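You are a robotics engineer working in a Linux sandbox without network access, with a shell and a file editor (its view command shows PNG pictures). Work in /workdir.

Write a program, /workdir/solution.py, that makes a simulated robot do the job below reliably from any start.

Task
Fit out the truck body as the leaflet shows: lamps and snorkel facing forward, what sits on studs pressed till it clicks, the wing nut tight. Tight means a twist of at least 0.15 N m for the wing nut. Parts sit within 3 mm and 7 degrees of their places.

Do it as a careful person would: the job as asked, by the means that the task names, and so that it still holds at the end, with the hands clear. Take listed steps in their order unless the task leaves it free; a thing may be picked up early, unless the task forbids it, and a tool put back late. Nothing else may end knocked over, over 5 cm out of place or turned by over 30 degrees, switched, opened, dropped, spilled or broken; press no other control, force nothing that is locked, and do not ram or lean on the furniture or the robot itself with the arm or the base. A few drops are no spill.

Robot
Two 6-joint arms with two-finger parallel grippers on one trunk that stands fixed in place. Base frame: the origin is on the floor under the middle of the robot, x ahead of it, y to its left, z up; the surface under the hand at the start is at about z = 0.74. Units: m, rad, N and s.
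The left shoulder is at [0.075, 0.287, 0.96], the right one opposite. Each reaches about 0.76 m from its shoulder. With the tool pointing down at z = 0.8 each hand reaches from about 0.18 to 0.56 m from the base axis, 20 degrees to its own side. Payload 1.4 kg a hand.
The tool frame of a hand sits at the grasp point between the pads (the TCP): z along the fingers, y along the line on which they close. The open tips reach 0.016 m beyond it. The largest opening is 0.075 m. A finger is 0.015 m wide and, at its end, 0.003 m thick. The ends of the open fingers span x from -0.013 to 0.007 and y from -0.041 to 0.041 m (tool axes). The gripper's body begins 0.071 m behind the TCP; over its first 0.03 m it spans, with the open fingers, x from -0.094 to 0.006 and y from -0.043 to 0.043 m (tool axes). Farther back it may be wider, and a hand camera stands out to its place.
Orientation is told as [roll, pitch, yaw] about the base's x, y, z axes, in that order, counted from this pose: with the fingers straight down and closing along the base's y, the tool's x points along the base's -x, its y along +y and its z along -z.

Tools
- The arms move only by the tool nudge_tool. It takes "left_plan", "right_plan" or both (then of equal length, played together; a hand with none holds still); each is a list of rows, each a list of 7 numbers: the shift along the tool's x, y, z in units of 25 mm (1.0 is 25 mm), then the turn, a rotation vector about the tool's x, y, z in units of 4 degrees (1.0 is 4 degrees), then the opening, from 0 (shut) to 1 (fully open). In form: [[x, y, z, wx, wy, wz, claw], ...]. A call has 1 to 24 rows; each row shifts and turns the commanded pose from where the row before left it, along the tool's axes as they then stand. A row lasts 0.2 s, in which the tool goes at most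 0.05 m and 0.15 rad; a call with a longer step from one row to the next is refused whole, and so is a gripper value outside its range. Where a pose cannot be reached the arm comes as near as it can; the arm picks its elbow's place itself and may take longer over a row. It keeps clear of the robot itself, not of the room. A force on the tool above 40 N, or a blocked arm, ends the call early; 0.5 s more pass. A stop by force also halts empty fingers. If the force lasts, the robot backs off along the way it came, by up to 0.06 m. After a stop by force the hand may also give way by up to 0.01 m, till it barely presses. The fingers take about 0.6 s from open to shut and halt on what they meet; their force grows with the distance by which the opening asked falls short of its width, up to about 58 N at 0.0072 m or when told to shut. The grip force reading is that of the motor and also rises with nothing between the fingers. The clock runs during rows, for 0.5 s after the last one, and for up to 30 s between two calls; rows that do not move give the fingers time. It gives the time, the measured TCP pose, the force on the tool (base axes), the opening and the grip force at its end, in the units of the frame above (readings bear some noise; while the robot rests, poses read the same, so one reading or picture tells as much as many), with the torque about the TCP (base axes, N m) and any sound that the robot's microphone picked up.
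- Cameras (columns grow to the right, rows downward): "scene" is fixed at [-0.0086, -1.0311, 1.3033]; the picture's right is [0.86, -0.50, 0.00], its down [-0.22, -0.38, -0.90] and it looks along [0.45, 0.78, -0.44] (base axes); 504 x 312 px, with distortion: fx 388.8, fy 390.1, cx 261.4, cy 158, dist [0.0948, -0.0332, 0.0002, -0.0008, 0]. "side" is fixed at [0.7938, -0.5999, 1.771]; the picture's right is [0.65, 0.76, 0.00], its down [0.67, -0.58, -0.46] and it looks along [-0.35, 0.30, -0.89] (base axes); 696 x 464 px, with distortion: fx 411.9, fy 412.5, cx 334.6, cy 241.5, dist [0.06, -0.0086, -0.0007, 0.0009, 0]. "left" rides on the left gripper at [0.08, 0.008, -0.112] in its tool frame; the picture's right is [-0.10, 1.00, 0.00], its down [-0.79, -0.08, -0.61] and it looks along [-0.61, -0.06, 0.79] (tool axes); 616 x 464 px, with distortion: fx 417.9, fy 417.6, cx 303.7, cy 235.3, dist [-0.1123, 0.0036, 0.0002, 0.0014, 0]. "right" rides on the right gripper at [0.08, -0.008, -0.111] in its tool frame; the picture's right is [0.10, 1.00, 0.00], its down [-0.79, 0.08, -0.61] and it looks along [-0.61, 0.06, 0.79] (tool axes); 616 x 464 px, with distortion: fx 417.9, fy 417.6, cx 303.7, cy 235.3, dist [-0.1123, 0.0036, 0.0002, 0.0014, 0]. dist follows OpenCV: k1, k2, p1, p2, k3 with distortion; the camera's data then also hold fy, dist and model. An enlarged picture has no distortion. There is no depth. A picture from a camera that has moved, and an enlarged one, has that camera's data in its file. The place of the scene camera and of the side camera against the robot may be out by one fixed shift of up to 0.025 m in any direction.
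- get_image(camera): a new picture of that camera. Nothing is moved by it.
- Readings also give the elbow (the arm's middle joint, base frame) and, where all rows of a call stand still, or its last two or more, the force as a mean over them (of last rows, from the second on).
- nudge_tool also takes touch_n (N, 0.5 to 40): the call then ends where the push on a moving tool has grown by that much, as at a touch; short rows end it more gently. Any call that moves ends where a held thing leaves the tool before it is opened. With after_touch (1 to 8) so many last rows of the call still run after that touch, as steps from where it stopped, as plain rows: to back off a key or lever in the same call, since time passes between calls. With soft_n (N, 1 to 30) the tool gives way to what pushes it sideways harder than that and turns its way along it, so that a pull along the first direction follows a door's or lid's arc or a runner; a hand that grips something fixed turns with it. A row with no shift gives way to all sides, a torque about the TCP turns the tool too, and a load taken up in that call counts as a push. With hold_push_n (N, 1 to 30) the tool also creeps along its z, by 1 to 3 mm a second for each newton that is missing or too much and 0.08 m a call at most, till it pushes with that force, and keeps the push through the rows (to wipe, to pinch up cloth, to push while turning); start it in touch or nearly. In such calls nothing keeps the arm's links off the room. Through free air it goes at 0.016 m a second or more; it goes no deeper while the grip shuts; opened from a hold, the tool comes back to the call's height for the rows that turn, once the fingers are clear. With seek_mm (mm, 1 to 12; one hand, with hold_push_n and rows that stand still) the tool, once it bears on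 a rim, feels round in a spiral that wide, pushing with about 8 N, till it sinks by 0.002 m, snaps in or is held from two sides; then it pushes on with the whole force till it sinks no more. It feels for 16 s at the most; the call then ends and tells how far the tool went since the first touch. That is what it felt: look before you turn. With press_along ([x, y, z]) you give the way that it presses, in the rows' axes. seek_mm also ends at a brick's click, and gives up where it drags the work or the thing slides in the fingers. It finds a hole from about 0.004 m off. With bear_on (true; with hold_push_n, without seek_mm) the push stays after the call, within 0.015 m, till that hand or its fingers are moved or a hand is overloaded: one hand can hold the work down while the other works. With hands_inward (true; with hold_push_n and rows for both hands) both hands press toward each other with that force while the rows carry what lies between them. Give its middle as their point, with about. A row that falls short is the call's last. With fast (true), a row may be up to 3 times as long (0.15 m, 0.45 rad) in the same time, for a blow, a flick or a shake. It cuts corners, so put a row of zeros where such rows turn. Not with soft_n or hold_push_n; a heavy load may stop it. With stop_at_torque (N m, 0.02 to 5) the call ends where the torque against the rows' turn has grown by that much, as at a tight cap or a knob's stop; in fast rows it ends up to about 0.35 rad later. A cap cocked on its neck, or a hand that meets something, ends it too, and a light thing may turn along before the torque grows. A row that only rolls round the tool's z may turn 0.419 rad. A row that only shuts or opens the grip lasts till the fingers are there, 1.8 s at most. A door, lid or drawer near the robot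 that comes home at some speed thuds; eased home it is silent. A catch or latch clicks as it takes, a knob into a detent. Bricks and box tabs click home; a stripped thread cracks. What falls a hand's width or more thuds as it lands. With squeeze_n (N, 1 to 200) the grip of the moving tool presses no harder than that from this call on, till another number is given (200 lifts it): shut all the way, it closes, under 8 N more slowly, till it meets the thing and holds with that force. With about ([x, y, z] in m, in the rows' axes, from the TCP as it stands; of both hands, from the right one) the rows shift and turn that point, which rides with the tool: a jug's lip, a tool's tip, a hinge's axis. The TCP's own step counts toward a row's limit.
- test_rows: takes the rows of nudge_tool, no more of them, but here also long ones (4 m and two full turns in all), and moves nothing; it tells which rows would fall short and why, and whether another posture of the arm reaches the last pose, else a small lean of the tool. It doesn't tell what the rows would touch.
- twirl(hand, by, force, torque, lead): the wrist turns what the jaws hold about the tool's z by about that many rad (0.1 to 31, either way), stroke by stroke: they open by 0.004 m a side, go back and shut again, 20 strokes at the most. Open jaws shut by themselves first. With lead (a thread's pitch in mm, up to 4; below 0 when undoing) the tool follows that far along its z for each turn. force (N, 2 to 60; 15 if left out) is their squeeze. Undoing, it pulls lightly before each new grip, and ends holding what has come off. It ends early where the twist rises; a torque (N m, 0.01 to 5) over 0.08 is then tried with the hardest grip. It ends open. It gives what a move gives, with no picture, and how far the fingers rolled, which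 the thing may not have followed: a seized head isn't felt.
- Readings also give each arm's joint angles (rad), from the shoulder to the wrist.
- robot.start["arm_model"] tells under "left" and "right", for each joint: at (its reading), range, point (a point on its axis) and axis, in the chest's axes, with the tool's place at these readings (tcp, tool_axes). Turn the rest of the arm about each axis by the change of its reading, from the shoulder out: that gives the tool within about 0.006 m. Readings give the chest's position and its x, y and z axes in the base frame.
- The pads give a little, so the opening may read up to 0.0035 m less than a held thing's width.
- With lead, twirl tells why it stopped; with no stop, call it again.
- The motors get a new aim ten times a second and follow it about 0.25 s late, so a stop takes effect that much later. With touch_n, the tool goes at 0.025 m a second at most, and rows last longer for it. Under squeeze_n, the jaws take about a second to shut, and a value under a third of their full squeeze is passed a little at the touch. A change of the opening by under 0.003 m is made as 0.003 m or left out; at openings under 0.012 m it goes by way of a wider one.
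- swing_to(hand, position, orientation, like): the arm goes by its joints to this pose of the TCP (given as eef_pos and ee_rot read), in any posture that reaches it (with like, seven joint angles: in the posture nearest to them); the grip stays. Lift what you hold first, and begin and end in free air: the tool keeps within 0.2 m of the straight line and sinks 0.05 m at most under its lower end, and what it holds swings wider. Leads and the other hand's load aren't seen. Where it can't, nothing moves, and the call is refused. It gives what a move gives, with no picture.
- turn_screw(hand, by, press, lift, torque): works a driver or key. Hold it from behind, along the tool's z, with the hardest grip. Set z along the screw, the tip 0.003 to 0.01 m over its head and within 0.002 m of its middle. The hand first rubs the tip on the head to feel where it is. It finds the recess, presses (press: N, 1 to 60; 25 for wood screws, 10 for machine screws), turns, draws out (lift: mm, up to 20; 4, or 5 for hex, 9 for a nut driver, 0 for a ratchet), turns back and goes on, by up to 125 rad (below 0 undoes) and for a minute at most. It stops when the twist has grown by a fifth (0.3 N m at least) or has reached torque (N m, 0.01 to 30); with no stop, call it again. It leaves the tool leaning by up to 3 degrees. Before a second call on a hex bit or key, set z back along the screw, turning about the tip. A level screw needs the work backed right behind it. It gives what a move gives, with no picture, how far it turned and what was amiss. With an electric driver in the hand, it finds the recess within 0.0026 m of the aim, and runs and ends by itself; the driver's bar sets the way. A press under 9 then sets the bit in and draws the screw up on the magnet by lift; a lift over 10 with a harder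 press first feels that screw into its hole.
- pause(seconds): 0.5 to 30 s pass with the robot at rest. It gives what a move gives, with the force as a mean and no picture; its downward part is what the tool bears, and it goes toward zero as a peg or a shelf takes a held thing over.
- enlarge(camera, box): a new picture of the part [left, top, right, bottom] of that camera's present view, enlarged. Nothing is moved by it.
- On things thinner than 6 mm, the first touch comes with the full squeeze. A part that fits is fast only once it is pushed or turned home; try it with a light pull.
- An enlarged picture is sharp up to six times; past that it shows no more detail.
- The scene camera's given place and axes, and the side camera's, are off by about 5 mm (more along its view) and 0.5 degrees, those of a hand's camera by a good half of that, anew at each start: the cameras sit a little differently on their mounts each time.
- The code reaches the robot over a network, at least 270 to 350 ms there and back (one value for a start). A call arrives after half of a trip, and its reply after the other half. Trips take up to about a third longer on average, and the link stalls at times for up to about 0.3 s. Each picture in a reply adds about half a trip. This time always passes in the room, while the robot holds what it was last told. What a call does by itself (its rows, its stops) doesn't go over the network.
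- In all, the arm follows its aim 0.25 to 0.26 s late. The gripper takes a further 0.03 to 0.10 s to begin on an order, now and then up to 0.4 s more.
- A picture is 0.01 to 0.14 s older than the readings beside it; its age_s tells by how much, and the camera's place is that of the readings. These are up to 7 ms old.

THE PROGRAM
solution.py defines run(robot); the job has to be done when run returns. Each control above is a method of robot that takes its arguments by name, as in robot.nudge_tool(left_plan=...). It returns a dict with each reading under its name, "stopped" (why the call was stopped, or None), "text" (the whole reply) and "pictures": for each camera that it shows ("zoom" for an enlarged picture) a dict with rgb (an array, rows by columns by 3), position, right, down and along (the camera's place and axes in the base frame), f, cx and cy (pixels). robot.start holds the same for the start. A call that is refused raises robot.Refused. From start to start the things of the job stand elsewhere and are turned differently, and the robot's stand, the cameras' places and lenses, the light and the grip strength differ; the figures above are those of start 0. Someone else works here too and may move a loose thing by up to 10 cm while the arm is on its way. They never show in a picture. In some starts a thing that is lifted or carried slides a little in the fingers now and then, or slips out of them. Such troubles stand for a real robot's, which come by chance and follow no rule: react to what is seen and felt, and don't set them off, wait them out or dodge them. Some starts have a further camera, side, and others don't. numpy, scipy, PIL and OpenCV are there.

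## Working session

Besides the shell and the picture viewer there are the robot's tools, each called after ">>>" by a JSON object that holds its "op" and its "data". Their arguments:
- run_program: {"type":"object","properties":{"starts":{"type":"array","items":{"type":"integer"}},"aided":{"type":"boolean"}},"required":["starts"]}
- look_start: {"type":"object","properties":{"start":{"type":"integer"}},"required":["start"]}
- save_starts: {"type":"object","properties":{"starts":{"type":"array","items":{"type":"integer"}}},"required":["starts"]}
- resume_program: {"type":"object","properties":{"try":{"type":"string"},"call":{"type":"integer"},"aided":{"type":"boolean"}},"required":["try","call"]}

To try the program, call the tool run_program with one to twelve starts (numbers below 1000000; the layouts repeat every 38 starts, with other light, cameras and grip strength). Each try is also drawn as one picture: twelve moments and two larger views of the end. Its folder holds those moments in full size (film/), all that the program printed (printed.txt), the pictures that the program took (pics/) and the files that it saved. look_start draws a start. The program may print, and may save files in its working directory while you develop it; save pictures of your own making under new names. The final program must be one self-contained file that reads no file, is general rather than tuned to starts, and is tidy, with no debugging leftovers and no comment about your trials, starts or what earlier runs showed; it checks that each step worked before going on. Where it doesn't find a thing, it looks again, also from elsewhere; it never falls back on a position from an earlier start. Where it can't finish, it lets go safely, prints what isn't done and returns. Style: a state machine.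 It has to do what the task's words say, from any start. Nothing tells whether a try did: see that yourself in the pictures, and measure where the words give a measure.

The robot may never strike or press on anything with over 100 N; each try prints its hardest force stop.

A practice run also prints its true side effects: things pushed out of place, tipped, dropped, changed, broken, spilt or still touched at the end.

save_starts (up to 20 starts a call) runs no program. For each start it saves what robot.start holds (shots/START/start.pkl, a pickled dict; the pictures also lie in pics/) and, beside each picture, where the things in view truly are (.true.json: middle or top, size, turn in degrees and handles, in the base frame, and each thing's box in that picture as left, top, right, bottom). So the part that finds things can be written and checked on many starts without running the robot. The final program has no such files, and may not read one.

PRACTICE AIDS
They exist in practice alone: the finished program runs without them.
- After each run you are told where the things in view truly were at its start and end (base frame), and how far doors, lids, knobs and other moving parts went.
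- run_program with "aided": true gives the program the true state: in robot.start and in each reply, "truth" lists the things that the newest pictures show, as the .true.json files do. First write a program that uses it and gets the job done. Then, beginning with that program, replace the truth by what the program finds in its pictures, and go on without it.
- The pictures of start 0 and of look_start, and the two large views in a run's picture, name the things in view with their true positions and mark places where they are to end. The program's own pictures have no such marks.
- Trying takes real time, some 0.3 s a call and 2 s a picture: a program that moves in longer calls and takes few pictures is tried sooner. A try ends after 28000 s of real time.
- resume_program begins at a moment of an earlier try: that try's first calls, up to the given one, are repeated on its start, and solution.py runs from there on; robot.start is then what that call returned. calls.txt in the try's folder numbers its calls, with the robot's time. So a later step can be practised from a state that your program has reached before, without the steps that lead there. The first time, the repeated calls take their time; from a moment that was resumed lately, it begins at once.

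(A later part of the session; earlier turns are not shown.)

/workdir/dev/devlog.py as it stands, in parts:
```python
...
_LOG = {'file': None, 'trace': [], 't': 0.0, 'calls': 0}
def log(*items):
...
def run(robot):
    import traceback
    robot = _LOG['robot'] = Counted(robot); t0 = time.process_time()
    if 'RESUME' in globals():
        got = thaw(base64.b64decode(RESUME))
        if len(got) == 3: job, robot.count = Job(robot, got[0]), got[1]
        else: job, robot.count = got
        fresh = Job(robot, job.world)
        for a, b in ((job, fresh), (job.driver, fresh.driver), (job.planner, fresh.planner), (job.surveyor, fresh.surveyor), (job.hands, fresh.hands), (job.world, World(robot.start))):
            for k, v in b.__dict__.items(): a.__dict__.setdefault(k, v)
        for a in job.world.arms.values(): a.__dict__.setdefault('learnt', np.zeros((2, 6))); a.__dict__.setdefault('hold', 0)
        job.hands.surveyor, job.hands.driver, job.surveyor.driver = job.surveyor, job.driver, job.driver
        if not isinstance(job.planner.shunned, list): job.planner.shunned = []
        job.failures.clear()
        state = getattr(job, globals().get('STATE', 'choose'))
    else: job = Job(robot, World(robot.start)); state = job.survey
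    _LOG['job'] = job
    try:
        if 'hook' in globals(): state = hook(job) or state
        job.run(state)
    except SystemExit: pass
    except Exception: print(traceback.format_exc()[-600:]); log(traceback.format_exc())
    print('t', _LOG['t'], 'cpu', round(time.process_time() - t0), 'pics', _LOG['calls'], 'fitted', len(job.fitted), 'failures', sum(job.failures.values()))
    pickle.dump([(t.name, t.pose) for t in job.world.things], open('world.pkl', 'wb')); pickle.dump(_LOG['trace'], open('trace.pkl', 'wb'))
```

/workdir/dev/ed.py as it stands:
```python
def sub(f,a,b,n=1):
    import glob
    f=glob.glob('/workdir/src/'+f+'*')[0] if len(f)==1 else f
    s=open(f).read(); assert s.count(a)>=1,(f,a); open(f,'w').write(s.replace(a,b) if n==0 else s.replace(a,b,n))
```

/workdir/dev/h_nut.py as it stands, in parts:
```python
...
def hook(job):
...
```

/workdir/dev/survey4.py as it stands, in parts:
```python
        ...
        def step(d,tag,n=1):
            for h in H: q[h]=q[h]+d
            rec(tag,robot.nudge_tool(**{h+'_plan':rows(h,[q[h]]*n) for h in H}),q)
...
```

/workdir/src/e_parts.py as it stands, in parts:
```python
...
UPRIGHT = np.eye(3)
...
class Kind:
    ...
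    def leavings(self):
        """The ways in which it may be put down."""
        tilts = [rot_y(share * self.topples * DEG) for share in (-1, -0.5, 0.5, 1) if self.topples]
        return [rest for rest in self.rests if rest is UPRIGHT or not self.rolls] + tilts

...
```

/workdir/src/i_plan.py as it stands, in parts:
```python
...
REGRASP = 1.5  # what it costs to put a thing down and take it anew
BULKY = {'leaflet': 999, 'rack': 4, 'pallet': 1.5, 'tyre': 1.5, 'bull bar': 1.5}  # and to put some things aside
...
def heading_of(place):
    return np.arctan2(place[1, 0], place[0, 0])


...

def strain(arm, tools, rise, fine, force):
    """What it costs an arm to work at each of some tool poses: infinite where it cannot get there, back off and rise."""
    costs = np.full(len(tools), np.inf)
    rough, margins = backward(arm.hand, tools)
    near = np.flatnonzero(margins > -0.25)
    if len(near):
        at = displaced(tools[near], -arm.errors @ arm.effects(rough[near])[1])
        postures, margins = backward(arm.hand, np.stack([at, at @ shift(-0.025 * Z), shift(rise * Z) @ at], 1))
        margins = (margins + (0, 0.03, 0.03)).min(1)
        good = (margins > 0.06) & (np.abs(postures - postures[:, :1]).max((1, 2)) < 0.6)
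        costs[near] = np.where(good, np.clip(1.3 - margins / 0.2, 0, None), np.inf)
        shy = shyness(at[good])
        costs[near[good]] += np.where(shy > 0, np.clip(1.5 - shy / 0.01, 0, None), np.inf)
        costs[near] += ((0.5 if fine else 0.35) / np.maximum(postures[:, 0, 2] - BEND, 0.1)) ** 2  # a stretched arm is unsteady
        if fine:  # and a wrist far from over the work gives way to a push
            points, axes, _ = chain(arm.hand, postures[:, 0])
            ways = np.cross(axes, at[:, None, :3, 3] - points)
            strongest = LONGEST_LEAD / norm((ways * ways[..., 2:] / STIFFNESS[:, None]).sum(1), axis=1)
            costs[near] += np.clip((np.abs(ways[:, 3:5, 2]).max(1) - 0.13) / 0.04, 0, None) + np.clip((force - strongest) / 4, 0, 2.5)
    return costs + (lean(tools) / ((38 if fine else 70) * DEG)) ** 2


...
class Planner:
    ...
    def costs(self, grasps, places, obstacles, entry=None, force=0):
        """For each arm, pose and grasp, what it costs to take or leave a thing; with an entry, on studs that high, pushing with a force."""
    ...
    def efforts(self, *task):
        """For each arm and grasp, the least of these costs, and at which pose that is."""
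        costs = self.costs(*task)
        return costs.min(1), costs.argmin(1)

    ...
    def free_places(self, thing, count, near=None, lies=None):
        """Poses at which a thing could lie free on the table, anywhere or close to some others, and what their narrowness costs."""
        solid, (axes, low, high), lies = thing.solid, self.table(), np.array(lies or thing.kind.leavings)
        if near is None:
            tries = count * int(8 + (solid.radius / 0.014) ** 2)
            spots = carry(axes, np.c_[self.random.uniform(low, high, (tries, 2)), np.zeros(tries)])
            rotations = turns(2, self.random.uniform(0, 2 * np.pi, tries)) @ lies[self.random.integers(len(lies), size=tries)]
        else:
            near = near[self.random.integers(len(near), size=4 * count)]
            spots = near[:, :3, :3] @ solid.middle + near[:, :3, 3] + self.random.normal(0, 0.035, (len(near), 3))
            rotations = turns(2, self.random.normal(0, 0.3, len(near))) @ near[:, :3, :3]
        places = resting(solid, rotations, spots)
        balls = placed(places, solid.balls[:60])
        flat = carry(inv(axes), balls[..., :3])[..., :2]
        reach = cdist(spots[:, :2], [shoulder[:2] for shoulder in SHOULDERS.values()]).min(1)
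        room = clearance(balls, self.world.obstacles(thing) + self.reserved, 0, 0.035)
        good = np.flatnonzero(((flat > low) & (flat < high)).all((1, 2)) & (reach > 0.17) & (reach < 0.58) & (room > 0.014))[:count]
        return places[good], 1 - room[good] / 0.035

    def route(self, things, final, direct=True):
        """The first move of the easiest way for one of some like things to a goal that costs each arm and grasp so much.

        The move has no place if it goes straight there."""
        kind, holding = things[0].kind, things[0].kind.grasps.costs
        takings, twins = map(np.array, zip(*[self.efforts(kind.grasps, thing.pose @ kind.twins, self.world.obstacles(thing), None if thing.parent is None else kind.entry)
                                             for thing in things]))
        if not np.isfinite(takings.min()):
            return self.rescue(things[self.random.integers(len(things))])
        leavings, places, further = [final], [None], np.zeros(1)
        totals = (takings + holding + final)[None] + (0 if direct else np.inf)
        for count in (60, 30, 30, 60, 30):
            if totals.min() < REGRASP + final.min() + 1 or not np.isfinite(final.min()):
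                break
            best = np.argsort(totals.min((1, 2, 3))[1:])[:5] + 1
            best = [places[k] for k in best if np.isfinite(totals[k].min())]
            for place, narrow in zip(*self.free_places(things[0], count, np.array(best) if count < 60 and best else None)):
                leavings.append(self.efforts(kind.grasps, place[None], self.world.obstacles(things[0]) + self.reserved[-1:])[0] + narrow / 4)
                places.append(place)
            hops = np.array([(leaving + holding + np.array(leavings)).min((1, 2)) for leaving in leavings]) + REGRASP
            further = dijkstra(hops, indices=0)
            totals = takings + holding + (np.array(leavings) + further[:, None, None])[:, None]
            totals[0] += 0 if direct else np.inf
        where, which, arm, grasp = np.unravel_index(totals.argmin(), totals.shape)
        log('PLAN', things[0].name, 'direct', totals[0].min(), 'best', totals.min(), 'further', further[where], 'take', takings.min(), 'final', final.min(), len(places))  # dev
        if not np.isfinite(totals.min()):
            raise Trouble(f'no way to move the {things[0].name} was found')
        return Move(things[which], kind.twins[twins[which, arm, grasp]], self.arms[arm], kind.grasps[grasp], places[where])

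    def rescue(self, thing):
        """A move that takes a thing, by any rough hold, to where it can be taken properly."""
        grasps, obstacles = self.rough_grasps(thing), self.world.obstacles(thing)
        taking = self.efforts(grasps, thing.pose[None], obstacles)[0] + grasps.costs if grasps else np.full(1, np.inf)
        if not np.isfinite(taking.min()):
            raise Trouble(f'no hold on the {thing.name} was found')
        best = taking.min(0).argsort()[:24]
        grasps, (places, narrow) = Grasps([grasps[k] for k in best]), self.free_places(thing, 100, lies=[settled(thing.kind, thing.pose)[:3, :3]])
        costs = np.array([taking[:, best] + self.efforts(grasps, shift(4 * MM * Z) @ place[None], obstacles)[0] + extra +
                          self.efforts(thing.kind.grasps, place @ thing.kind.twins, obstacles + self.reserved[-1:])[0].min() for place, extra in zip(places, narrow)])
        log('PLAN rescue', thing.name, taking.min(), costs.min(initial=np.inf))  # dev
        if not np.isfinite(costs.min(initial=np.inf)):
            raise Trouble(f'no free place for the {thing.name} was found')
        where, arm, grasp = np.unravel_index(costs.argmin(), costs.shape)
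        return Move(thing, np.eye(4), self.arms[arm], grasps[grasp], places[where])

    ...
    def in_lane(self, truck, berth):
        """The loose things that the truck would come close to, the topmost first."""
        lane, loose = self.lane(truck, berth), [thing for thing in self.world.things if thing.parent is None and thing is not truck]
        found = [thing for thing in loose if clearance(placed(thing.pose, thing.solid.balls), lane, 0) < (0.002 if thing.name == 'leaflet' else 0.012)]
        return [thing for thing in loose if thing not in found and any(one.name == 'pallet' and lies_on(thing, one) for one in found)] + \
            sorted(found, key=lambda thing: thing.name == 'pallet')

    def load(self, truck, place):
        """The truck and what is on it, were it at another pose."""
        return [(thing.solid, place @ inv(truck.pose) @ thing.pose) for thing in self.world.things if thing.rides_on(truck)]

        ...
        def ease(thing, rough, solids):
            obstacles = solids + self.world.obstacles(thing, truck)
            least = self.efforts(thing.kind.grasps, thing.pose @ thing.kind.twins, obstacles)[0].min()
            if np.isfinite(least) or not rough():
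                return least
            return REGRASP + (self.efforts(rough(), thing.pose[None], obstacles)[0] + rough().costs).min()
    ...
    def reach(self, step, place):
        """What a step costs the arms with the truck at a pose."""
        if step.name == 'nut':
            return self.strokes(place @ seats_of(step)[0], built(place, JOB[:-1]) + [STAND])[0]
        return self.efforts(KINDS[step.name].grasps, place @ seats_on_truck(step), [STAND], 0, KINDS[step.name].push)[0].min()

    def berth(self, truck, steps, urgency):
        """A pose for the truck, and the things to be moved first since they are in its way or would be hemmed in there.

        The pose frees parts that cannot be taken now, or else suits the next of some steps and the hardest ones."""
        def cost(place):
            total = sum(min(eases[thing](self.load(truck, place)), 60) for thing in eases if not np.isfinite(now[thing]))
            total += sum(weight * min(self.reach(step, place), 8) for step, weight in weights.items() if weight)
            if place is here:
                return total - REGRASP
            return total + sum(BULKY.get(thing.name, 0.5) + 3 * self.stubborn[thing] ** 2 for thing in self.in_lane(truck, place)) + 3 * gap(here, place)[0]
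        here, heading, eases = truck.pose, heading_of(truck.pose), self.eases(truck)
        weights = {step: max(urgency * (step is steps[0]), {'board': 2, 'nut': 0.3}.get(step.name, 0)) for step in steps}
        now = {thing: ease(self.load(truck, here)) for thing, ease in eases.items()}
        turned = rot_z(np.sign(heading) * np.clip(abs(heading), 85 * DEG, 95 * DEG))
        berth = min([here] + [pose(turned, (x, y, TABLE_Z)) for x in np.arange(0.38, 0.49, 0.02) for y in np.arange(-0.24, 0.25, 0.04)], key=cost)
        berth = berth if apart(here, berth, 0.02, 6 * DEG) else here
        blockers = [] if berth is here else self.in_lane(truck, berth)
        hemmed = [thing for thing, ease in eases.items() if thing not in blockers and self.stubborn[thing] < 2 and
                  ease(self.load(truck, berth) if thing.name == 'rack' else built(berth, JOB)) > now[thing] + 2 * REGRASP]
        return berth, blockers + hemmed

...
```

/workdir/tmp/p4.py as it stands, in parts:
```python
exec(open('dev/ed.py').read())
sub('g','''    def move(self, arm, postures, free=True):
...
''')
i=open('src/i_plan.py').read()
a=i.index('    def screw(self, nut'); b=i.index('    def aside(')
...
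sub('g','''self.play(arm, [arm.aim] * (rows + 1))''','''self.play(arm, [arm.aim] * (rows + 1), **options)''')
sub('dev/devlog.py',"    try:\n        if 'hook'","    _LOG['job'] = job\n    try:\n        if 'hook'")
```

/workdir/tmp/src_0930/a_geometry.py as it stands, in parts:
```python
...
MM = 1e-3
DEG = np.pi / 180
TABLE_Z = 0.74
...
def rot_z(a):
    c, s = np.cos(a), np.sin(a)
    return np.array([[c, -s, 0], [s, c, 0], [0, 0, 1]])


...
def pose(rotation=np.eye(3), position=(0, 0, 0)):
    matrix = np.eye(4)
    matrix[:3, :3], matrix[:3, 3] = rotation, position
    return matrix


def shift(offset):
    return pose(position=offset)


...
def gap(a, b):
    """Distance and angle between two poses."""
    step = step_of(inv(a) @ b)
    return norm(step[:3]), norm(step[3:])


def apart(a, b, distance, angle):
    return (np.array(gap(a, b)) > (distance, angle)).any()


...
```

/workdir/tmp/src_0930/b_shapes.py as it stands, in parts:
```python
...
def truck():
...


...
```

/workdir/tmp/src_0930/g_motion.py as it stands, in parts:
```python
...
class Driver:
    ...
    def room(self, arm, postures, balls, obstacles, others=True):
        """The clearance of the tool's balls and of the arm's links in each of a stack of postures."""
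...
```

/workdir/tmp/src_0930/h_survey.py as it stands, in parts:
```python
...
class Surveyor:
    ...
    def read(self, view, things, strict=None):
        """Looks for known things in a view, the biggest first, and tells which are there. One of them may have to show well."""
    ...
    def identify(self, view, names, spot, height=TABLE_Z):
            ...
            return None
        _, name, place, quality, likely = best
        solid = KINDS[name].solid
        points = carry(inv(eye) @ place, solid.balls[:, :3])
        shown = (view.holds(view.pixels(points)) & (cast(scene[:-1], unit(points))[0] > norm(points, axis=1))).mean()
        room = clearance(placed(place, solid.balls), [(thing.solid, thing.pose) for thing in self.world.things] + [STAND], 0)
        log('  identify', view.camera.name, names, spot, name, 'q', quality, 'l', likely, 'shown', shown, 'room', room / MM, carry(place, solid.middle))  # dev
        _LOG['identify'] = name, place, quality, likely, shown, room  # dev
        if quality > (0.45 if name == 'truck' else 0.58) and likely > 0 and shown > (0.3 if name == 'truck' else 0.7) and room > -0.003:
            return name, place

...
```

```bash
cd /workdir; cat > tmp/e.py <<'E'
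exec(open('dev/ed.py').read())
s=open('src/i_plan.py').read()
i=s.index("        def cost(place):\n            total = sum(min(eases"); j=s.index("        berth = berth if apart(here, berth")
s=s[:i]+'''        def costs(place):
            yield -REGRASP if place is here else 3 * gap(here, place)[0] + \\
                sum(BULKY.get(thing.name, 0.5) + 3 * self.stubborn[thing] ** 2 for thing in self.in_lane(truck, place))
            yield from (weight * min(self.reach(step, place), 8) for step, weight in weights.items() if weight)
            yield from (min(eases[thing](self.load(truck, place)), 60) for thing in eases if not np.isfinite(now[thing]))
        here, heading, eases = truck.pose, heading_of(truck.pose), self.eases(truck)
        weights = {step: max(urgency * (step is steps[0]), {'board': 2, 'nut': 0.3}.get(step.name, 0)) for step in steps}
        now = {thing: ease(self.load(truck, here)) for thing, ease in eases.items()}
        turned = rot_z(np.sign(heading) * np.clip(abs(heading), 85 * DEG, 95 * DEG))
        berth = cheapest([here] + [pose(turned, (x, y, TABLE_Z)) for x in np.arange(0.38, 0.49, 0.02) for y in np.arange(-0.24, 0.25, 0.04)], costs)
'''+s[j:]
s=s.replace('''def strain(arm,''','''def cheapest(options, costs):
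    """The option with the least sum of costs. Each option's costs are worked out one by one, and only as long as it may win."""
    pending = [costs(option) for option in options]
    totals = np.array([next(terms) for terms in pending], float)
    while (term := next(pending[totals.argmin()], None)) is not None:
        totals[totals.argmin()] += term
    return options[totals.argmin()]


def strain(arm,''')
s=s.replace("self.efforts(grasps, shift(4 * MM * Z) @ place[None], obstacles)[0]","self.efforts(grasps, shift(8 * MM * Z) @ place[None], obstacles)[0]")
s=s.replace("        return places[good], 1 - room[good] / 0.035\n","        return places[good], 1 - room[good] / 0.035 + 8 * bool(thing.kind.rolls) * (places[good, 2, 2] < 0.5)\n")
s=s.replace("and what their narrowness costs.","and what they cost if narrow or unsteady.")
s=s.replace("            hops = np.array([(leaving + holding + np.array(leavings)).min((1, 2)) for leaving in leavings]) + REGRASP\n            further = dijkstra(hops, indices=0)\n            totals = takings + holding + (np.array(leavings) + further[:, None, None])[:, None]\n",
"""            stack = np.array(leavings)
            hops = [((leaving + holding)[np.isfinite(leaving)] + stack[:, np.isfinite(leaving)]).min(1, initial=np.inf) for leaving in leavings]
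            further = dijkstra(np.array(hops) + REGRASP, indices=0)
            totals = takings + holding + (stack + further[:, None, None])[:, None]
""")
open('src/i_plan.py','w').write(s)
sub('e', """        return [rest for rest in self.rests if rest is UPRIGHT or not self.rolls] + tilts""", """        return [*self.rests, *tilts]""")
E
python tmp/e.py; export OMP_NUM_THREADS=1 FAILS=3; (nohup python dev/dry.py 1 0-18 > tmp/o0.txt 2>&1 &) ; (nohup python dev/dry.py 1 19-37 > tmp/o1.txt 2>&1 &) ; cat src/c_vision.py
```

```text
# ---------------------------------------------------------------- seeing

# paint: its colour when the table is mid grey, and how widely its lightness and its hue vary
PAINTS = {
    'table': ((140, 140, 140), 0.30, 0.030), 'tan': ((195, 165, 104), 0.40, 0.045), 'black': ((24, 24, 24), 0.42, 0.050),
    'glass': ((34, 40, 42), 0.50, 0.060), 'slate': ((58, 58, 60), 0.40, 0.035), 'bumper': ((76, 76, 78), 0.35, 0.035),
    'grey': ((85, 85, 85), 0.40, 0.035), 'steel': ((160, 160, 158), 0.60, 0.080), 'iron': ((60, 60, 60), 0.70, 0.060),
    'grille': ((45, 45, 45), 0.80, 0.060), 'white': ((205, 203, 195), 0.25, 0.035), 'hub': ((90, 90, 88), 0.90, 0.040),
    'yellow': ((220, 195, 70), 0.25, 0.100), 'orange': ((205, 100, 40), 0.40, 0.090), 'hole': ((60, 35, 18), 0.60, 0.200),
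    'green': ((78, 92, 48), 0.45, 0.060), 'red': ((160, 36, 26), 0.50, 0.130), 'blue': ((24, 55, 135), 0.50, 0.110),
    'teal': ((36, 100, 92), 0.50, 0.110), 'brass': ((150, 112, 34), 0.55, 0.100), 'wood': ((135, 105, 62), 0.45, 0.060),
    'finger': ((42, 42, 41), 0.50, 0.040), 'shade': ((8, 8, 8), 0.35, 0.050),
}
PAINT_INDEX = {name: k for k, name in enumerate(PAINTS)}


def tone(rgb):
    """Log lightness and two hue coordinates."""
    total = rgb[..., 0] + rgb[..., 1] + rgb[..., 2] + 45
    return np.stack([np.log(total), (rgb[..., 0] - rgb[..., 1]) / total, (rgb[..., 1] - rgb[..., 2]) / total], -1)


PAINT_TONES = tone(np.array([paint[0] for paint in PAINTS.values()], np.float32))
PAINT_SPREADS = np.array([(light, hue, hue) for _, light, hue in PAINTS.values()], np.float32)


def likeness(tones, paint):
    """How well tones go with a paint, 0 to 1."""
    miss = (tones - PAINT_TONES[paint]) / PAINT_SPREADS[paint]
    return (1 + (miss[..., 0] ** 2 + miss[..., 1] ** 2 + miss[..., 2] ** 2) / 6) ** -3


def camera_pose(picture):
    u, _, v = np.linalg.svd(np.c_[picture['right'], picture['down'], picture['along']])
    return pose(u @ v, picture['position'])


class View:
    """A picture without distortion or colour cast."""

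    def __init__(self, picture, gain=None):
        self.focus = np.array([picture['f'], picture.get('fy', picture['f'])], float)
        self.centre = np.array([picture['cx'], picture['cy']], float) - 0.5
        rgb = np.asarray(picture['rgb'], np.float32)
        self.size = np.array(rgb.shape[1::-1])
        self.picture = picture  # dev
        if 'dist' in picture:
            matrix = np.array([[self.focus[0], 0, self.centre[0]], [0, self.focus[1], self.centre[1]], [0, 0, 1]])
            maps = cv2.initUndistortRectifyMap(matrix, np.array(picture['dist'], float), None, matrix, tuple(self.size), cv2.CV_32FC1)
            rgb = cv2.remap(rgb, *maps, cv2.INTER_CUBIC, borderMode=cv2.BORDER_REPLICATE).clip(0, 255)
        self.gain, self.rgb, self.taken = self.balance(rgb) if gain is None else gain, rgb, (0, None)
        self.brighten(self.gain)

    def brighten(self, factor):
        self.rgb = self.rgb * np.float32(factor)
        self.soft = cv2.GaussianBlur(self.rgb, (0, 0), 0.7)
        self.tones, self.likes = tone(self.soft), {}

    @staticmethod
    def balance(rgb):
        pixels = rgb[::4, ::4].reshape(-1, 3)
        tones = tone(pixels)
        grey = (np.abs(tones[:, 1:]).max(1) < 0.05) & (pixels[:, 1] > 85) & (pixels[:, 1] < 215)
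        return 140 / np.median(pixels[grey], axis=0) if grey.mean() > 0.03 else np.ones(3)

    def pixels(self, points):
        return points[..., :2] / np.maximum(points[..., 2:], 1e-3) * self.focus + self.centre

    def rays(self, pixels):
        flat = (pixels - self.centre) / self.focus
        return unit(np.concatenate([flat, np.ones_like(flat[..., :1])], -1))

    def holds(self, pixels, border=3):
        return ((pixels >= border) & (pixels <= self.size - 1 - border)).all(-1)

    def like(self, paint):
        if paint not in self.likes:
            self.likes[paint] = likeness(self.tones, paint)
        return self.likes[paint]

    def sharpness(self):
        """How sharply a light, colourless part of the picture changes in each of six directions, 0 to 1."""
        light = cv2.GaussianBlur(np.log(self.rgb + 15), (0, 0), 1.0)
        light -= cv2.GaussianBlur(light, (0, 0), 4)
        dx, dy = cv2.Sobel(light, cv2.CV_32F, 1, 0) / 8, cv2.Sobel(light, cv2.CV_32F, 0, 1) / 8
        xx, xy, yy = (dx * dx).mean(-1), (dx * dy).mean(-1), (dy * dy).mean(-1)
        pale = (self.tones[..., 0] > PAINT_TONES[0, 0] - 0.75) & (np.abs(self.tones[..., 1:]).max(-1) < 0.06)
        strength = cv2.erode(pale.astype(np.float32), np.ones((5, 5))) * (xx + yy) / (xx + yy + 0.025 ** 2)
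        return [strength * (0.5 + ((xx - yy) / 2 * np.cos(a) + xy * np.sin(a)) / (xx + yy + 1e-9)).astype(np.float32) ** 2
                for a in np.arange(6) * np.pi / 3]

    def sharp(self, way, width):
        key = way, round(np.log(width) * 3)
        if key not in self.likes:
            self.likes[key] = cv2.GaussianBlur(self.sharpness[way], (0, 0), 0.7 * width) * (1 + 0.12 * width)
        return self.likes[key]

    def colours(self, pixels):
        grid = pixels.reshape(len(pixels), -1, 2).astype(np.float32)
        return cv2.remap(self.soft, grid, None, cv2.INTER_LINEAR, borderMode=cv2.BORDER_REPLICATE).reshape(*pixels.shape[:-1], 3)


def cast(scene, rays):
    """First hits of camera rays in a list of (shape, pose in the camera): distance, which shape, piece, paint, normal."""
    count = len(rays)
    depth, which, piece = np.full(count, np.inf), np.full(count, -1), np.full(count, -1)
    paint, normal = np.zeros(count, int), np.zeros((count, 3))
    for k, (shape, place) in enumerate(scene):
        middle = carry(place, shape.middle)
        along = rays @ middle
        near = np.flatnonzero((middle @ middle - along ** 2 < shape.radius ** 2) & (along > -shape.radius))
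        if len(near):
            far, part, face = shape.cast(-place[:3, 3] @ place[:3, :3], rays[near] @ place[:3, :3])
            hit = far < depth[near]
            near = near[hit]
            depth[near], which[near], piece[near], normal[near] = far[hit], k, part[hit], face[hit] @ place[:3, :3].T
            paint[near] = np.array([PAINT_INDEX[name] for name in shape.paints])[part[hit]]
    return depth, which, piece, paint, normal


def pixel_slopes(view, place, points, normals):
    seen = carry(place, points)
    scaled = normals * view.focus / seen[:, 2:]
    push = np.c_[scaled, -(scaled * seen[:, :2]).sum(1) / seen[:, 2]] @ place[:3, :3]
    return np.c_[push, np.cross(points, push)]


class Outline:
    """Points along the edges of one shape of a scene that the camera should see, with the paints to both sides."""

    def __init__(self, view, scene, index, most=400):
        shape, place = scene[index]
        eye = -place[:3, 3] @ place[:3, :3]
        ends = shape.corners[shape.ends]
        facing = (shape.sides * (eye - ends[:, :1])).sum(2) > 0
        edges = np.flatnonzero((facing[:, 0] != facing[:, 1]) | (facing.all(1) & shape.crease))
        seen = carry(place, ends[edges])
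        lengths = norm(seen[:, 1] - seen[:, 0], axis=1) * view.focus[0] / np.maximum(seen[..., 2].mean(1), 0.05)
        total = np.r_[0, np.cumsum(lengths)]
        spots = np.arange(1, total[-1], max(2.0, total[-1] / 20000))
        row = np.searchsorted(total, spots) - 1
        share = (spots - total[row]) / lengths[row]
        points = seen[row, 0] + share[:, None] * (seen[row, 1] - seen[row, 0])
        keep = np.flatnonzero((points[:, 2] > 0.02) & view.holds(view.pixels(points), 5))
        self.spacing = 2.0 * max(1, len(keep) // (most * (2 + len(shape.hulls) // 20)))
        keep = keep[::int(self.spacing / 2)]
        row, share, points = row[keep], share[keep], points[keep]
        edge, pixels = edges[row], view.pixels(points)
        along = view.pixels(points + 1e-4 * unit(seen[row, 1] - seen[row, 0])) - pixels
        normals = unit(np.c_[along[:, 1], -along[:, 0]])
        outward = view.pixels(points + 1e-4 * shape.sides[edge].sum(1) @ place[:3, :3].T) - pixels
        normals *= np.where((normals * outward).sum(1) < 0, -1, 1)[:, None]
        rays = view.rays(np.vstack([pixels - 0.3 * normals, pixels + 1.5 * normals]))
        depth, which, piece, paint, face = (np.reshape(value, (2, len(keep)) + value.shape[1:]) for value in cast(scene, rays))
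        distance = norm(points, axis=1)
        own = (which[0] == index) & (piece[0] == shape.piece[edge]) & (depth[0] > distance - 0.012)
        flush = (paint[0] == paint[1]) & ((face[0] * face[1]).sum(1) > 0.9) & (np.abs(depth[1] - distance) < 0.003)
        hidden = (depth[1] < distance - 0.004) & ((which[1] != index) | (paint[1] != paint[0]) & (depth[1] < distance - 0.012))
        keep = np.flatnonzero(own & ~flush & ~hidden)
        self.edge, self.share, self.pixels, self.normals = edge[keep], share[keep], pixels[keep], normals[keep]
        self.points = carry(inv(place), points[keep])
        self.inner, self.outer = paint[0, keep], paint[1, keep]
        self.piece, self.open = shape.piece[self.edge], which[1, keep] < 0
        spread = np.hypot(PAINT_SPREADS[self.inner], PAINT_SPREADS[self.outer])
        self.contrast = np.clip(norm((PAINT_TONES[self.inner] - PAINT_TONES[self.outer]) / spread, axis=1) / 1.5, 0.25, 1)

    def __len__(self):
        return len(self.edge)

    def slopes(self, view, place):
        """Pixels along the normals, and their change with a small step of the shape in its own axes."""
        moved = ((view.pixels(carry(place, self.points)) - self.pixels) * self.normals).sum(1)
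        return moved, pixel_slopes(view, place, self.points, self.normals)

    def evidence(self, near, inside, outside, which=slice(None)):
        """How much the colours right at a spot and a little to both sides speak for each point's edge."""
        inner, outer = self.inner[which, None], self.outer[which, None]
        jump = norm(near[1] - near[0], axis=-1) / (12 + 0.035 * (near[0] + near[1]).sum(-1))
        inside, outside = tone(inside), tone(outside)
        right = (likeness(inside, inner) + 0.02) * (likeness(outside, outer) + 0.12)
        wrong = (likeness(outside, inner) + 0.02) * (likeness(inside, outer) + 0.12)
        return jump ** 2 / (jump ** 2 + 0.12) * np.sqrt(right) * np.minimum(1, 2 * right / (right + wrong)), jump

    def candidates(self, view, reach, count=3):
        """The likeliest edges along each normal: their offsets in pixels and their weights."""
        steps = np.arange(-reach - 3, reach + 4)
        spots = self.pixels[:, None] + steps[:, None] * self.normals[:, None]
        along = np.c_[-self.normals[:, 1], self.normals[:, 0]][:, None]
        colours = (view.colours(spots) + view.colours(spots + along) + view.colours(spots - along)) / 3
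        width = len(steps)
        score, _ = self.evidence((colours[:, 2:-4], colours[:, 4:-2]), colours[:, 1:-5], colours[:, 5:-1])
        rise = norm(colours[:, 2:] - colours[:, :-2], axis=-1)
        before, at, after = (rise[:, k:width - 6 + k] for k in (1, 2, 3))
        score = score * (at >= before) * (at > after) * view.holds(spots[:, 3:-3])
        best = np.argsort(-score, axis=1)[:, :count]
        exact = steps[3:-3] + 0.5 * (after - before) / np.maximum(2 * at - before - after, 1e-3)
        return np.take_along_axis(exact.clip(-reach - 1, reach + 1), best, 1), np.take_along_axis(score, best, 1)

    def contrasts(self, view, places, width, most=120):
        """For many poses at once: how far the paints lie on their proper sides of the outline, -1 to 1."""
        picked = np.flatnonzero(self.inner != self.outer)
        picked = picked[::max(1, len(picked) // most)]
        points = np.einsum('nij,mj->mni', places[:, :3, :3], self.points[picked]) + places[:, :3, 3]
        pixels = view.pixels(points).astype(np.float32)
        total = np.zeros(len(places))
        alike = (self.inner[picked] == PAINT_INDEX['steel']) & (self.contrast[picked] < 0.4)
        ways = np.round(np.arctan2(self.normals[picked, 1], self.normals[picked, 0]) * 6 / np.pi).astype(int) % 6
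        for way in set(ways[alike]):
            rows = np.flatnonzero(alike & (ways == way))
            total += self.contrast[picked[rows]] @ cv2.remap(view.sharp(way, width), pixels[rows], None, cv2.INTER_NEAREST)
        for inner, outer in set(zip(self.inner[picked[~alike]], self.outer[picked[~alike]])):
            rows = np.flatnonzero((self.inner[picked] == inner) & (self.outer[picked] == outer))
            for side in SIDES:
                spots = pixels[rows] - (side * width * self.normals[picked[rows], None]).astype(np.float32)
                own, other = (cv2.remap(view.like(paint), spots, None, cv2.INTER_NEAREST, borderMode=cv2.BORDER_REPLICATE)
                              for paint in (inner, outer))
                total += side * self.contrast[picked[rows]] @ (own / (own + other + 0.05))
        return total / max(self.contrast[picked].sum(), 1)


def poses_of(steps):
    matrices = np.tile(np.eye(4), (len(steps), 1, 1))
    matrices[:, :3, :3], matrices[:, :3, 3] = Rotation.from_rotvec(steps[:, 3:]).as_matrix(), steps[:, :3]
    return matrices


def root(covariance):
    values, vectors = np.linalg.eigh(covariance)
    return vectors * np.sqrt(values.clip(0))


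def search(view, scene, index, spread, effort=1.0):
    """The pose within a given spread (a covariance in the shape's axes) at which its paints show best, and its score."""
    shape, place = scene[index]
    outline = Outline(view, scene, index, 150)
    if len(outline) < 8:
        return place, 0.0
    slopes = outline.slopes(view, place)[1]
    pull, stiffness, basis = slopes.T @ slopes / len(outline), inv(spread), root(spread)
    ranges = np.sqrt(np.linalg.eigvalsh(basis.T @ pull @ basis).clip(0))
    width = np.clip(min(ranges.max(), 0.15 * shape.radius * view.focus[0] / max(carry(place, shape.middle)[2], 0.1)), 2.0, 8.0 / effort)
    random = np.random.default_rng(0)
    steps = 1.3 * random.normal(size=(int(np.clip(6 * np.maximum(1, 3 * ranges / width).prod(), 100, 8000 * effort)), 6)) @ basis.T
    steps[0] = 0
    while True:
        scores = outline.contrasts(view, place @ poses_of(steps), width)
        order = np.argsort(0.003 * (steps @ stiffness * steps).sum(1) - scores)[:12]
        if width < 1.8 / effort:
            return place @ pose_of(steps[order[0]]), scores[order[0]]
        jitter = random.normal(size=(12, 20, 6)) @ root(inv(stiffness + 4 * pull / width ** 2)).T
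        jitter[:, 0] = 0
        steps, width = (steps[order, None] + jitter).reshape(-1, 6), width * 0.8


class Match:
    """The pose of one shape of a scene that fits the edges in a view, starting from a guess."""

    def __init__(self, view, scene, index, spread, guess=None, reaches=(7, 4, 3)):
        shape, expected = scene[index]
        self.place = expected if guess is None else guess
        self.quality, self.length, self.surprise = 0.0, 0.0, 0.0
        stiffness, scene = inv(spread), list(scene)
        scale = view.focus[0] / max(carry(self.place, shape.middle)[2], 0.1)
        noise = np.hypot(0.4, 0.15 * MM * scale)
        for reach in reaches:
            scene[index] = (shape, self.place)
            self.outline = outline = Outline(view, scene, index)
            if len(outline) < 8:
                self.quality = self.length = 0.0
                return
            reach = int(reach * max(1, noise / 0.7))
            offsets, weights = outline.candidates(view, reach)
            shared = max(1.0, 4 * MM * scale / outline.spacing)
            for sigma in np.geomspace(max(reach / 2.5, 1.5 * noise), 1.5 * noise, 5):
                moved, slopes = outline.slopes(view, self.place)
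                misses = offsets - moved[:, None]
                likes = weights * np.exp(-0.5 * (misses / sigma) ** 2)
                shares = likes / (likes.sum(1, keepdims=True) + 0.08)
                self.trust = shares.sum(1) * outline.contrast / (noise ** 2 * shared)
                self.misses = (shares * misses).sum(1) / (shares.sum(1) + 1e-9)
                swell = self.trust @ slopes / (self.trust.sum() + 1 / (0.6 * noise) ** 2)  # all edges may seem to lie outward
                self.information = slopes.T * self.trust @ slopes - np.outer(swell, self.trust @ slopes)
                self.pull = slopes.T @ (self.trust * self.misses) - swell * (self.trust @ self.misses)
                back = step_of(inv(self.place) @ expected)
                step = np.linalg.solve(self.information + stiffness, self.pull + stiffness @ back)
                self.place = self.place @ pose_of(step)
                self.pull, self.misses = self.pull - self.information @ step, self.misses - slopes @ step
            self.quality = shares.sum(1) @ outline.contrast / outline.contrast.sum()
            self.length = outline.contrast.sum() * outline.spacing / scale
            self.surprise = back @ stiffness @ back


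PITCH = 0.05


def ridges(view):
    """Points on the faint bright lines that are printed on the table, and the directions across them."""
    light = cv2.GaussianBlur(view.tones[..., 0], (0, 0), 1.0)
    dx, dy, dxx, dxy, dyy = (cv2.Sobel(light, cv2.CV_32F, a, b) / scale for a, b, scale in ((1, 0, 8), (0, 1, 8), (2, 0, 4), (1, 1, 4), (0, 2, 4)))
    plain = (np.abs(view.tones[..., 1:]).max(-1) < 0.045) & (np.abs(light - PAINT_TONES[0, 0]) < 0.5) & (np.hypot(dx, dy) < 0.03)
    plain = cv2.erode(plain.astype(np.uint8), np.ones((7, 7), np.uint8), borderValue=0) > 0
    if plain.sum() < 2000:
        return np.zeros((0, 2)), np.zeros((0, 2))
    split = np.hypot((dxx - dyy) / 2, dxy)
    bend = split - (dxx + dyy) / 2
    rows, columns = np.nonzero(plain & (bend > 6 * np.median(np.abs(dxx[plain]))) & (split > 0.35 * bend))
    angle = 0.5 * np.arctan2(-2 * dxy[rows, columns], (dyy - dxx)[rows, columns])
    across = np.c_[np.cos(angle), np.sin(angle)]
    offsets = across * ((across[:, 0] * dx[rows, columns] + across[:, 1] * dy[rows, columns]) / bend[rows, columns])[:, None]
    keep = np.flatnonzero(np.abs(offsets).max(1) < 0.55)
    keep = keep[::max(1, len(keep) // 1200)]
    return (np.c_[columns, rows] + offsets)[keep], across[keep]


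def on_plane(place, rays):
    """Where camera rays meet the ground plane of a pose (or of each of many), in the axes of that pose."""
    turned, eye = rays @ place[..., :3, :3], -place[..., None, :3, 3] @ place[..., :3, :3]
    return eye - turned * eye[..., 2:] / np.minimum(turned[..., 2:], -0.02)


class GridMatch:
    """The pose of the table's printed grid in a view."""

    def __init__(self, view, expected, spread, hidden_by=()):
        self.place, self.quality, self.length = expected, 0.0, 0.0
        pixels, across = ridges(view)
        rays = view.rays(pixels)
        keep = (norm(carry(expected, on_plane(expected, rays)), axis=1) < 0.75) & (cast(hidden_by, rays)[1] < 0)
        pixels, across, rays = pixels[keep], across[keep], rays[keep]
        if len(pixels) < 60:
            return
        ways = unit(on_plane(expected, view.rays(pixels + across[:, ::-1] * (1, -1))) - on_plane(expected, rays))
        if spread[5, 5] > 0.1:
            self.place = expected = expected @ pose(rot_z(np.angle(((ways[:, 0] + 1j * ways[:, 1]) ** 4).sum()) / 4))
            ways = unit(on_plane(expected, view.rays(pixels + across[:, ::-1] * (1, -1))) - on_plane(expected, rays))
        axes = (np.abs(ways[:, 0]) > np.abs(ways[:, 1])).astype(int)
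        straight = np.abs(ways).max(1) > 0.94
        pixels, rays, axes = pixels[straight], rays[straight], axes[straight]
        if len(pixels) < 60:
            return
        self.place = self.lock(rays, axes, spread)
        stiffness, rows = inv(spread), np.arange(len(rays))
        for sigma in (4, 3, 2, 1.5, 1, 0.7, 0.7, 0.7):
            points = on_plane(self.place, rays)
            points[rows, axes] = np.round(points[rows, axes] / PITCH) * PITCH
            seen = carry(self.place, points)
            along = view.pixels(seen + 1e-4 * self.place[:3, :3].T[1 - axes]) - view.pixels(seen)
            normals = unit(along[:, ::-1] * (1, -1))
            misses = ((pixels - view.pixels(seen)) * normals).sum(1)
            slopes = pixel_slopes(view, self.place, points, normals)
            shares = np.exp(-0.5 * (misses / sigma) ** 2)
            trust = shares / (0.4 ** 2 * max(6, shares.sum() / 60))
            self.information, self.pull = slopes.T * trust @ slopes, slopes.T @ (trust * misses)
            back = step_of(inv(self.place) @ expected)
            step = np.linalg.solve(self.information + stiffness, self.pull + stiffness @ back)
            self.place, self.pull = self.place @ pose_of(step), self.pull - self.information @ step
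        self.quality, self.length, self.surprise = shares.mean(), shares.sum(), back @ stiffness @ back

    def lock(self, rays, axes, spread):
        """Tries poses till the points fall in step with the lines; of the equal shifts it takes the likeliest."""
        some = np.arange(0, len(rays), max(1, len(rays) // 200))
        eye = shift(inv(self.place)[:3, 3] * (1, 1, 0))
        local = adjoint(inv(eye)) @ spread @ adjoint(inv(eye)).T
        scales = np.minimum(np.sqrt(np.diag(local)), (0, 0, 0.02, 0.05, 0.05, 0.05))
        random, best = np.random.default_rng(0), np.zeros(6)
        for count, share in ((500, 1.2), (150, 0.5), (100, 0.2)):
            steps = best + np.vstack([np.zeros(6), share * scales * random.normal(size=(count, 6))])
            places = self.place @ eye @ poses_of(steps) @ inv(eye)
            waves = np.exp(2j * np.pi / PITCH * on_plane(places, rays[some])[:, np.arange(len(some)), axes[some]])
            sums = np.stack([waves[:, axes[some] == axis].sum(1) for axis in (0, 1)], 1)
            k = np.abs(sums).sum(1).argmax()
            best = steps[k]
        options = [places[k] @ shift((*(np.angle(sums[k]) / (2 * np.pi) + cells) * PITCH, 0)) for cells in itertools.product((-1, 0, 1), repeat=2)]
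        steps = np.array([step_of(inv(self.place) @ option) for option in options])
        return options[(np.linalg.solve(spread, steps.T).T * steps).sum(1).argmin()]
```

```bash
cd /workdir; cat > tmp/e.py <<'E'
exec(open('dev/ed.py').read())
sub('h', """        if quality > (0.45 if name == 'truck' else 0.58) and likely > 0 and shown > (0.3 if name == 'truck' else 0.7) and room > -0.003:
""", """        if likely > 0 and (quality > 0.42 and shown > 0.3 if name == 'truck' else quality > 0.58 and shown > 0.7 and room > -0.003):
""")
sub('dev/devlog.py', """    try:
        if 'hook' in globals(): state = hook(job) or state
""", """    if 'PROFILE' in globals():
        import cProfile
        profile = cProfile.Profile(time.process_time); profile.enable(); log({k: v for k, v in os.environ.items() if 'THREAD' in k}, cv2.getNumThreads(), time.time())
    try:
        if 'hook' in globals(): state = hook(job) or state
""")
sub('dev/devlog.py', """    print('t', _LOG['t'], 'cpu', round(time.process_time() - t0), 'pics', _LOG['calls'], 'fitted'""", """    if 'PROFILE' in globals(): profile.disable(); profile.dump_stats('run.prof'); log(time.time())
    print('t', _LOG['t'], 'cpu', round(time.process_time() - t0), 'pics', _LOG['calls'], 'fitted'""")
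E
python tmp/e.py; sleep 420; cat tmp/o0.txt tmp/o1.txt
```

```text
0 OK  17 50s t1978 puts 12  lamp 3.4 [ 0.56 -0.13]->[ 0.44 -0.2 ] tow*3 lax11*2 [ 0.44 -0.2 ]->[ 0.44 -0.24] stroke180/6
1 OK  17 28s t2045 puts 15 P lamp 4.8 [ 0.47 -0.15]->[ 0.38 -0.2 ] tow*2 rescue:cooler stroke180/0
2 OK  17 43s t2058 puts 15  lamp 4.8 [ 0.41 -0.04]->[0.42 0.16] rescue:fuel can tow*2 rescue:board rescue:nut stroke180/6
3 OK  17 46s t2341 puts 19 P lamp 4.6 [ 0.52 -0.15]->[ 0.44 -0.24] lax11*4 tow*2 shy*2 stroke180/6
4 OK  17 34s t2077 puts 15 P lamp 3.8 [ 0.57 -0.15]->[ 0.38 -0.16] tow*2 stroke180/6
5 OK  17 54s t2863 puts 25 P lamp 3.8 [ 0.51 -0.02]->[ 0.44 -0.08] tow*2 rescue:lamp stroke180/6
6 BAD 0 24s t754 puts 12  pallet 99 [0.58 0.07]->[0.38 0.16]*2 {clear: no way to move the pallet was found}*2 [0.58 0.07]->[ 0.44 -0.16] {clear: no way to move the bull bar was found}
7 OK  17 35s t1998 puts 14 P bull bar 4.8 [ 0.56 -0.01]->[0.42 0.08] lax11 tow*2 stroke180/6
8 BAD 6 34s t803 puts 6  board 99 [0.52 0.01]->[0.44 0.12] tow rescue:board {choose: no way to move the board was found}*3
9 OK  17 45s t2131 puts 16  lamp 5.7 [ 0.49 -0.04]->[0.44 0.16] tow*2 hit:lamp*2 rescue:lamp rescue:nut stroke180/6
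10 BAD 5 44s t1314 puts 15 P nut 99 [ 0.57 -0.1 ]->[ 0.38 -0.16] {clear: no way to move the bull bar was found} [ 0.57 -0.1 ]->[0.38 0.16] {clear: no way to move the nut was found} [ 0.57 -0.1 ]->[0.38 0.04] tow {choose: no way to move the board was found}
19 BAD 6 71s t1114 puts 11  lamp 99 [ 0.41 -0.05]->[ 0.4  -0.24]*2 {clear: no way to move the lamp was found} rescue:lamp tow hit:lamp*4 rescue:board*2 {choose: no free place for the board was found}*2
20 OK  17 37s t2592 puts 22 P lamp 4.6 [ 0.64 -0.12]->[ 0.4 -0.2] tow*2 stroke150/0
21 OK  17 39s t2780 puts 25 P snorkel 5.4 [ 0.62 -0.02]->[ 0.44 -0.12] tow*2 stroke180/6
22 BAD 17 37s t1983 puts 14 P board 99 [ 0.53 -0.14]->[ 0.4  -0.08] tow*2 {choose: no way to move the board was found} stroke180/6
23 BAD 6 25s t1042 puts 10 P pallet 99 [ 0.52 -0.1 ]->[0.4  0.12]*2 {clear: no way to move the pallet was found} tow rescue:lamp {choose: no way to move the board was found}*2
24 BAD 6 30s t1236 puts 13 P board 99 [ 0.54 -0.21]->[ 0.38 -0.24] tow {choose: no way to move the board was found}*3
25 BAD 6 33s t1193 puts 12 P nut 99 [ 0.62 -0.13]->[0.38 0.08]*2 {clear: no way to move the nut was found} tow {choose: no way to move the board was found}*2
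26 OK  17 41s t2027 puts 15  lamp 3.3 [ 0.42 -0.17]->[ 0.46 -0.24] rescue:snorkel tow*2 rescue:board stroke180/6
27 BAD 0 18s t496 puts 7 P winch 99 [ 0.54 -0.2 ]->[ 0.38 -0.24] {clear: no way to move the winch was found} [ 0.54 -0.2 ]->[ 0.48 -0.2 ] tow {choose: no way to move the rack was found}*2
28 OK  17 44s t2347 puts 18 P nut 5.0 [ 0.55 -0.14]->[0.42 0.16] tow*2 rescue:tyre stroke180/6
29 OK  17 47s t2416 puts 21 P board 3.8 [ 0.5  -0.23]->[ 0.42 -0.24] shy rescue:board tow*2 rescue:nut stroke180/6
```

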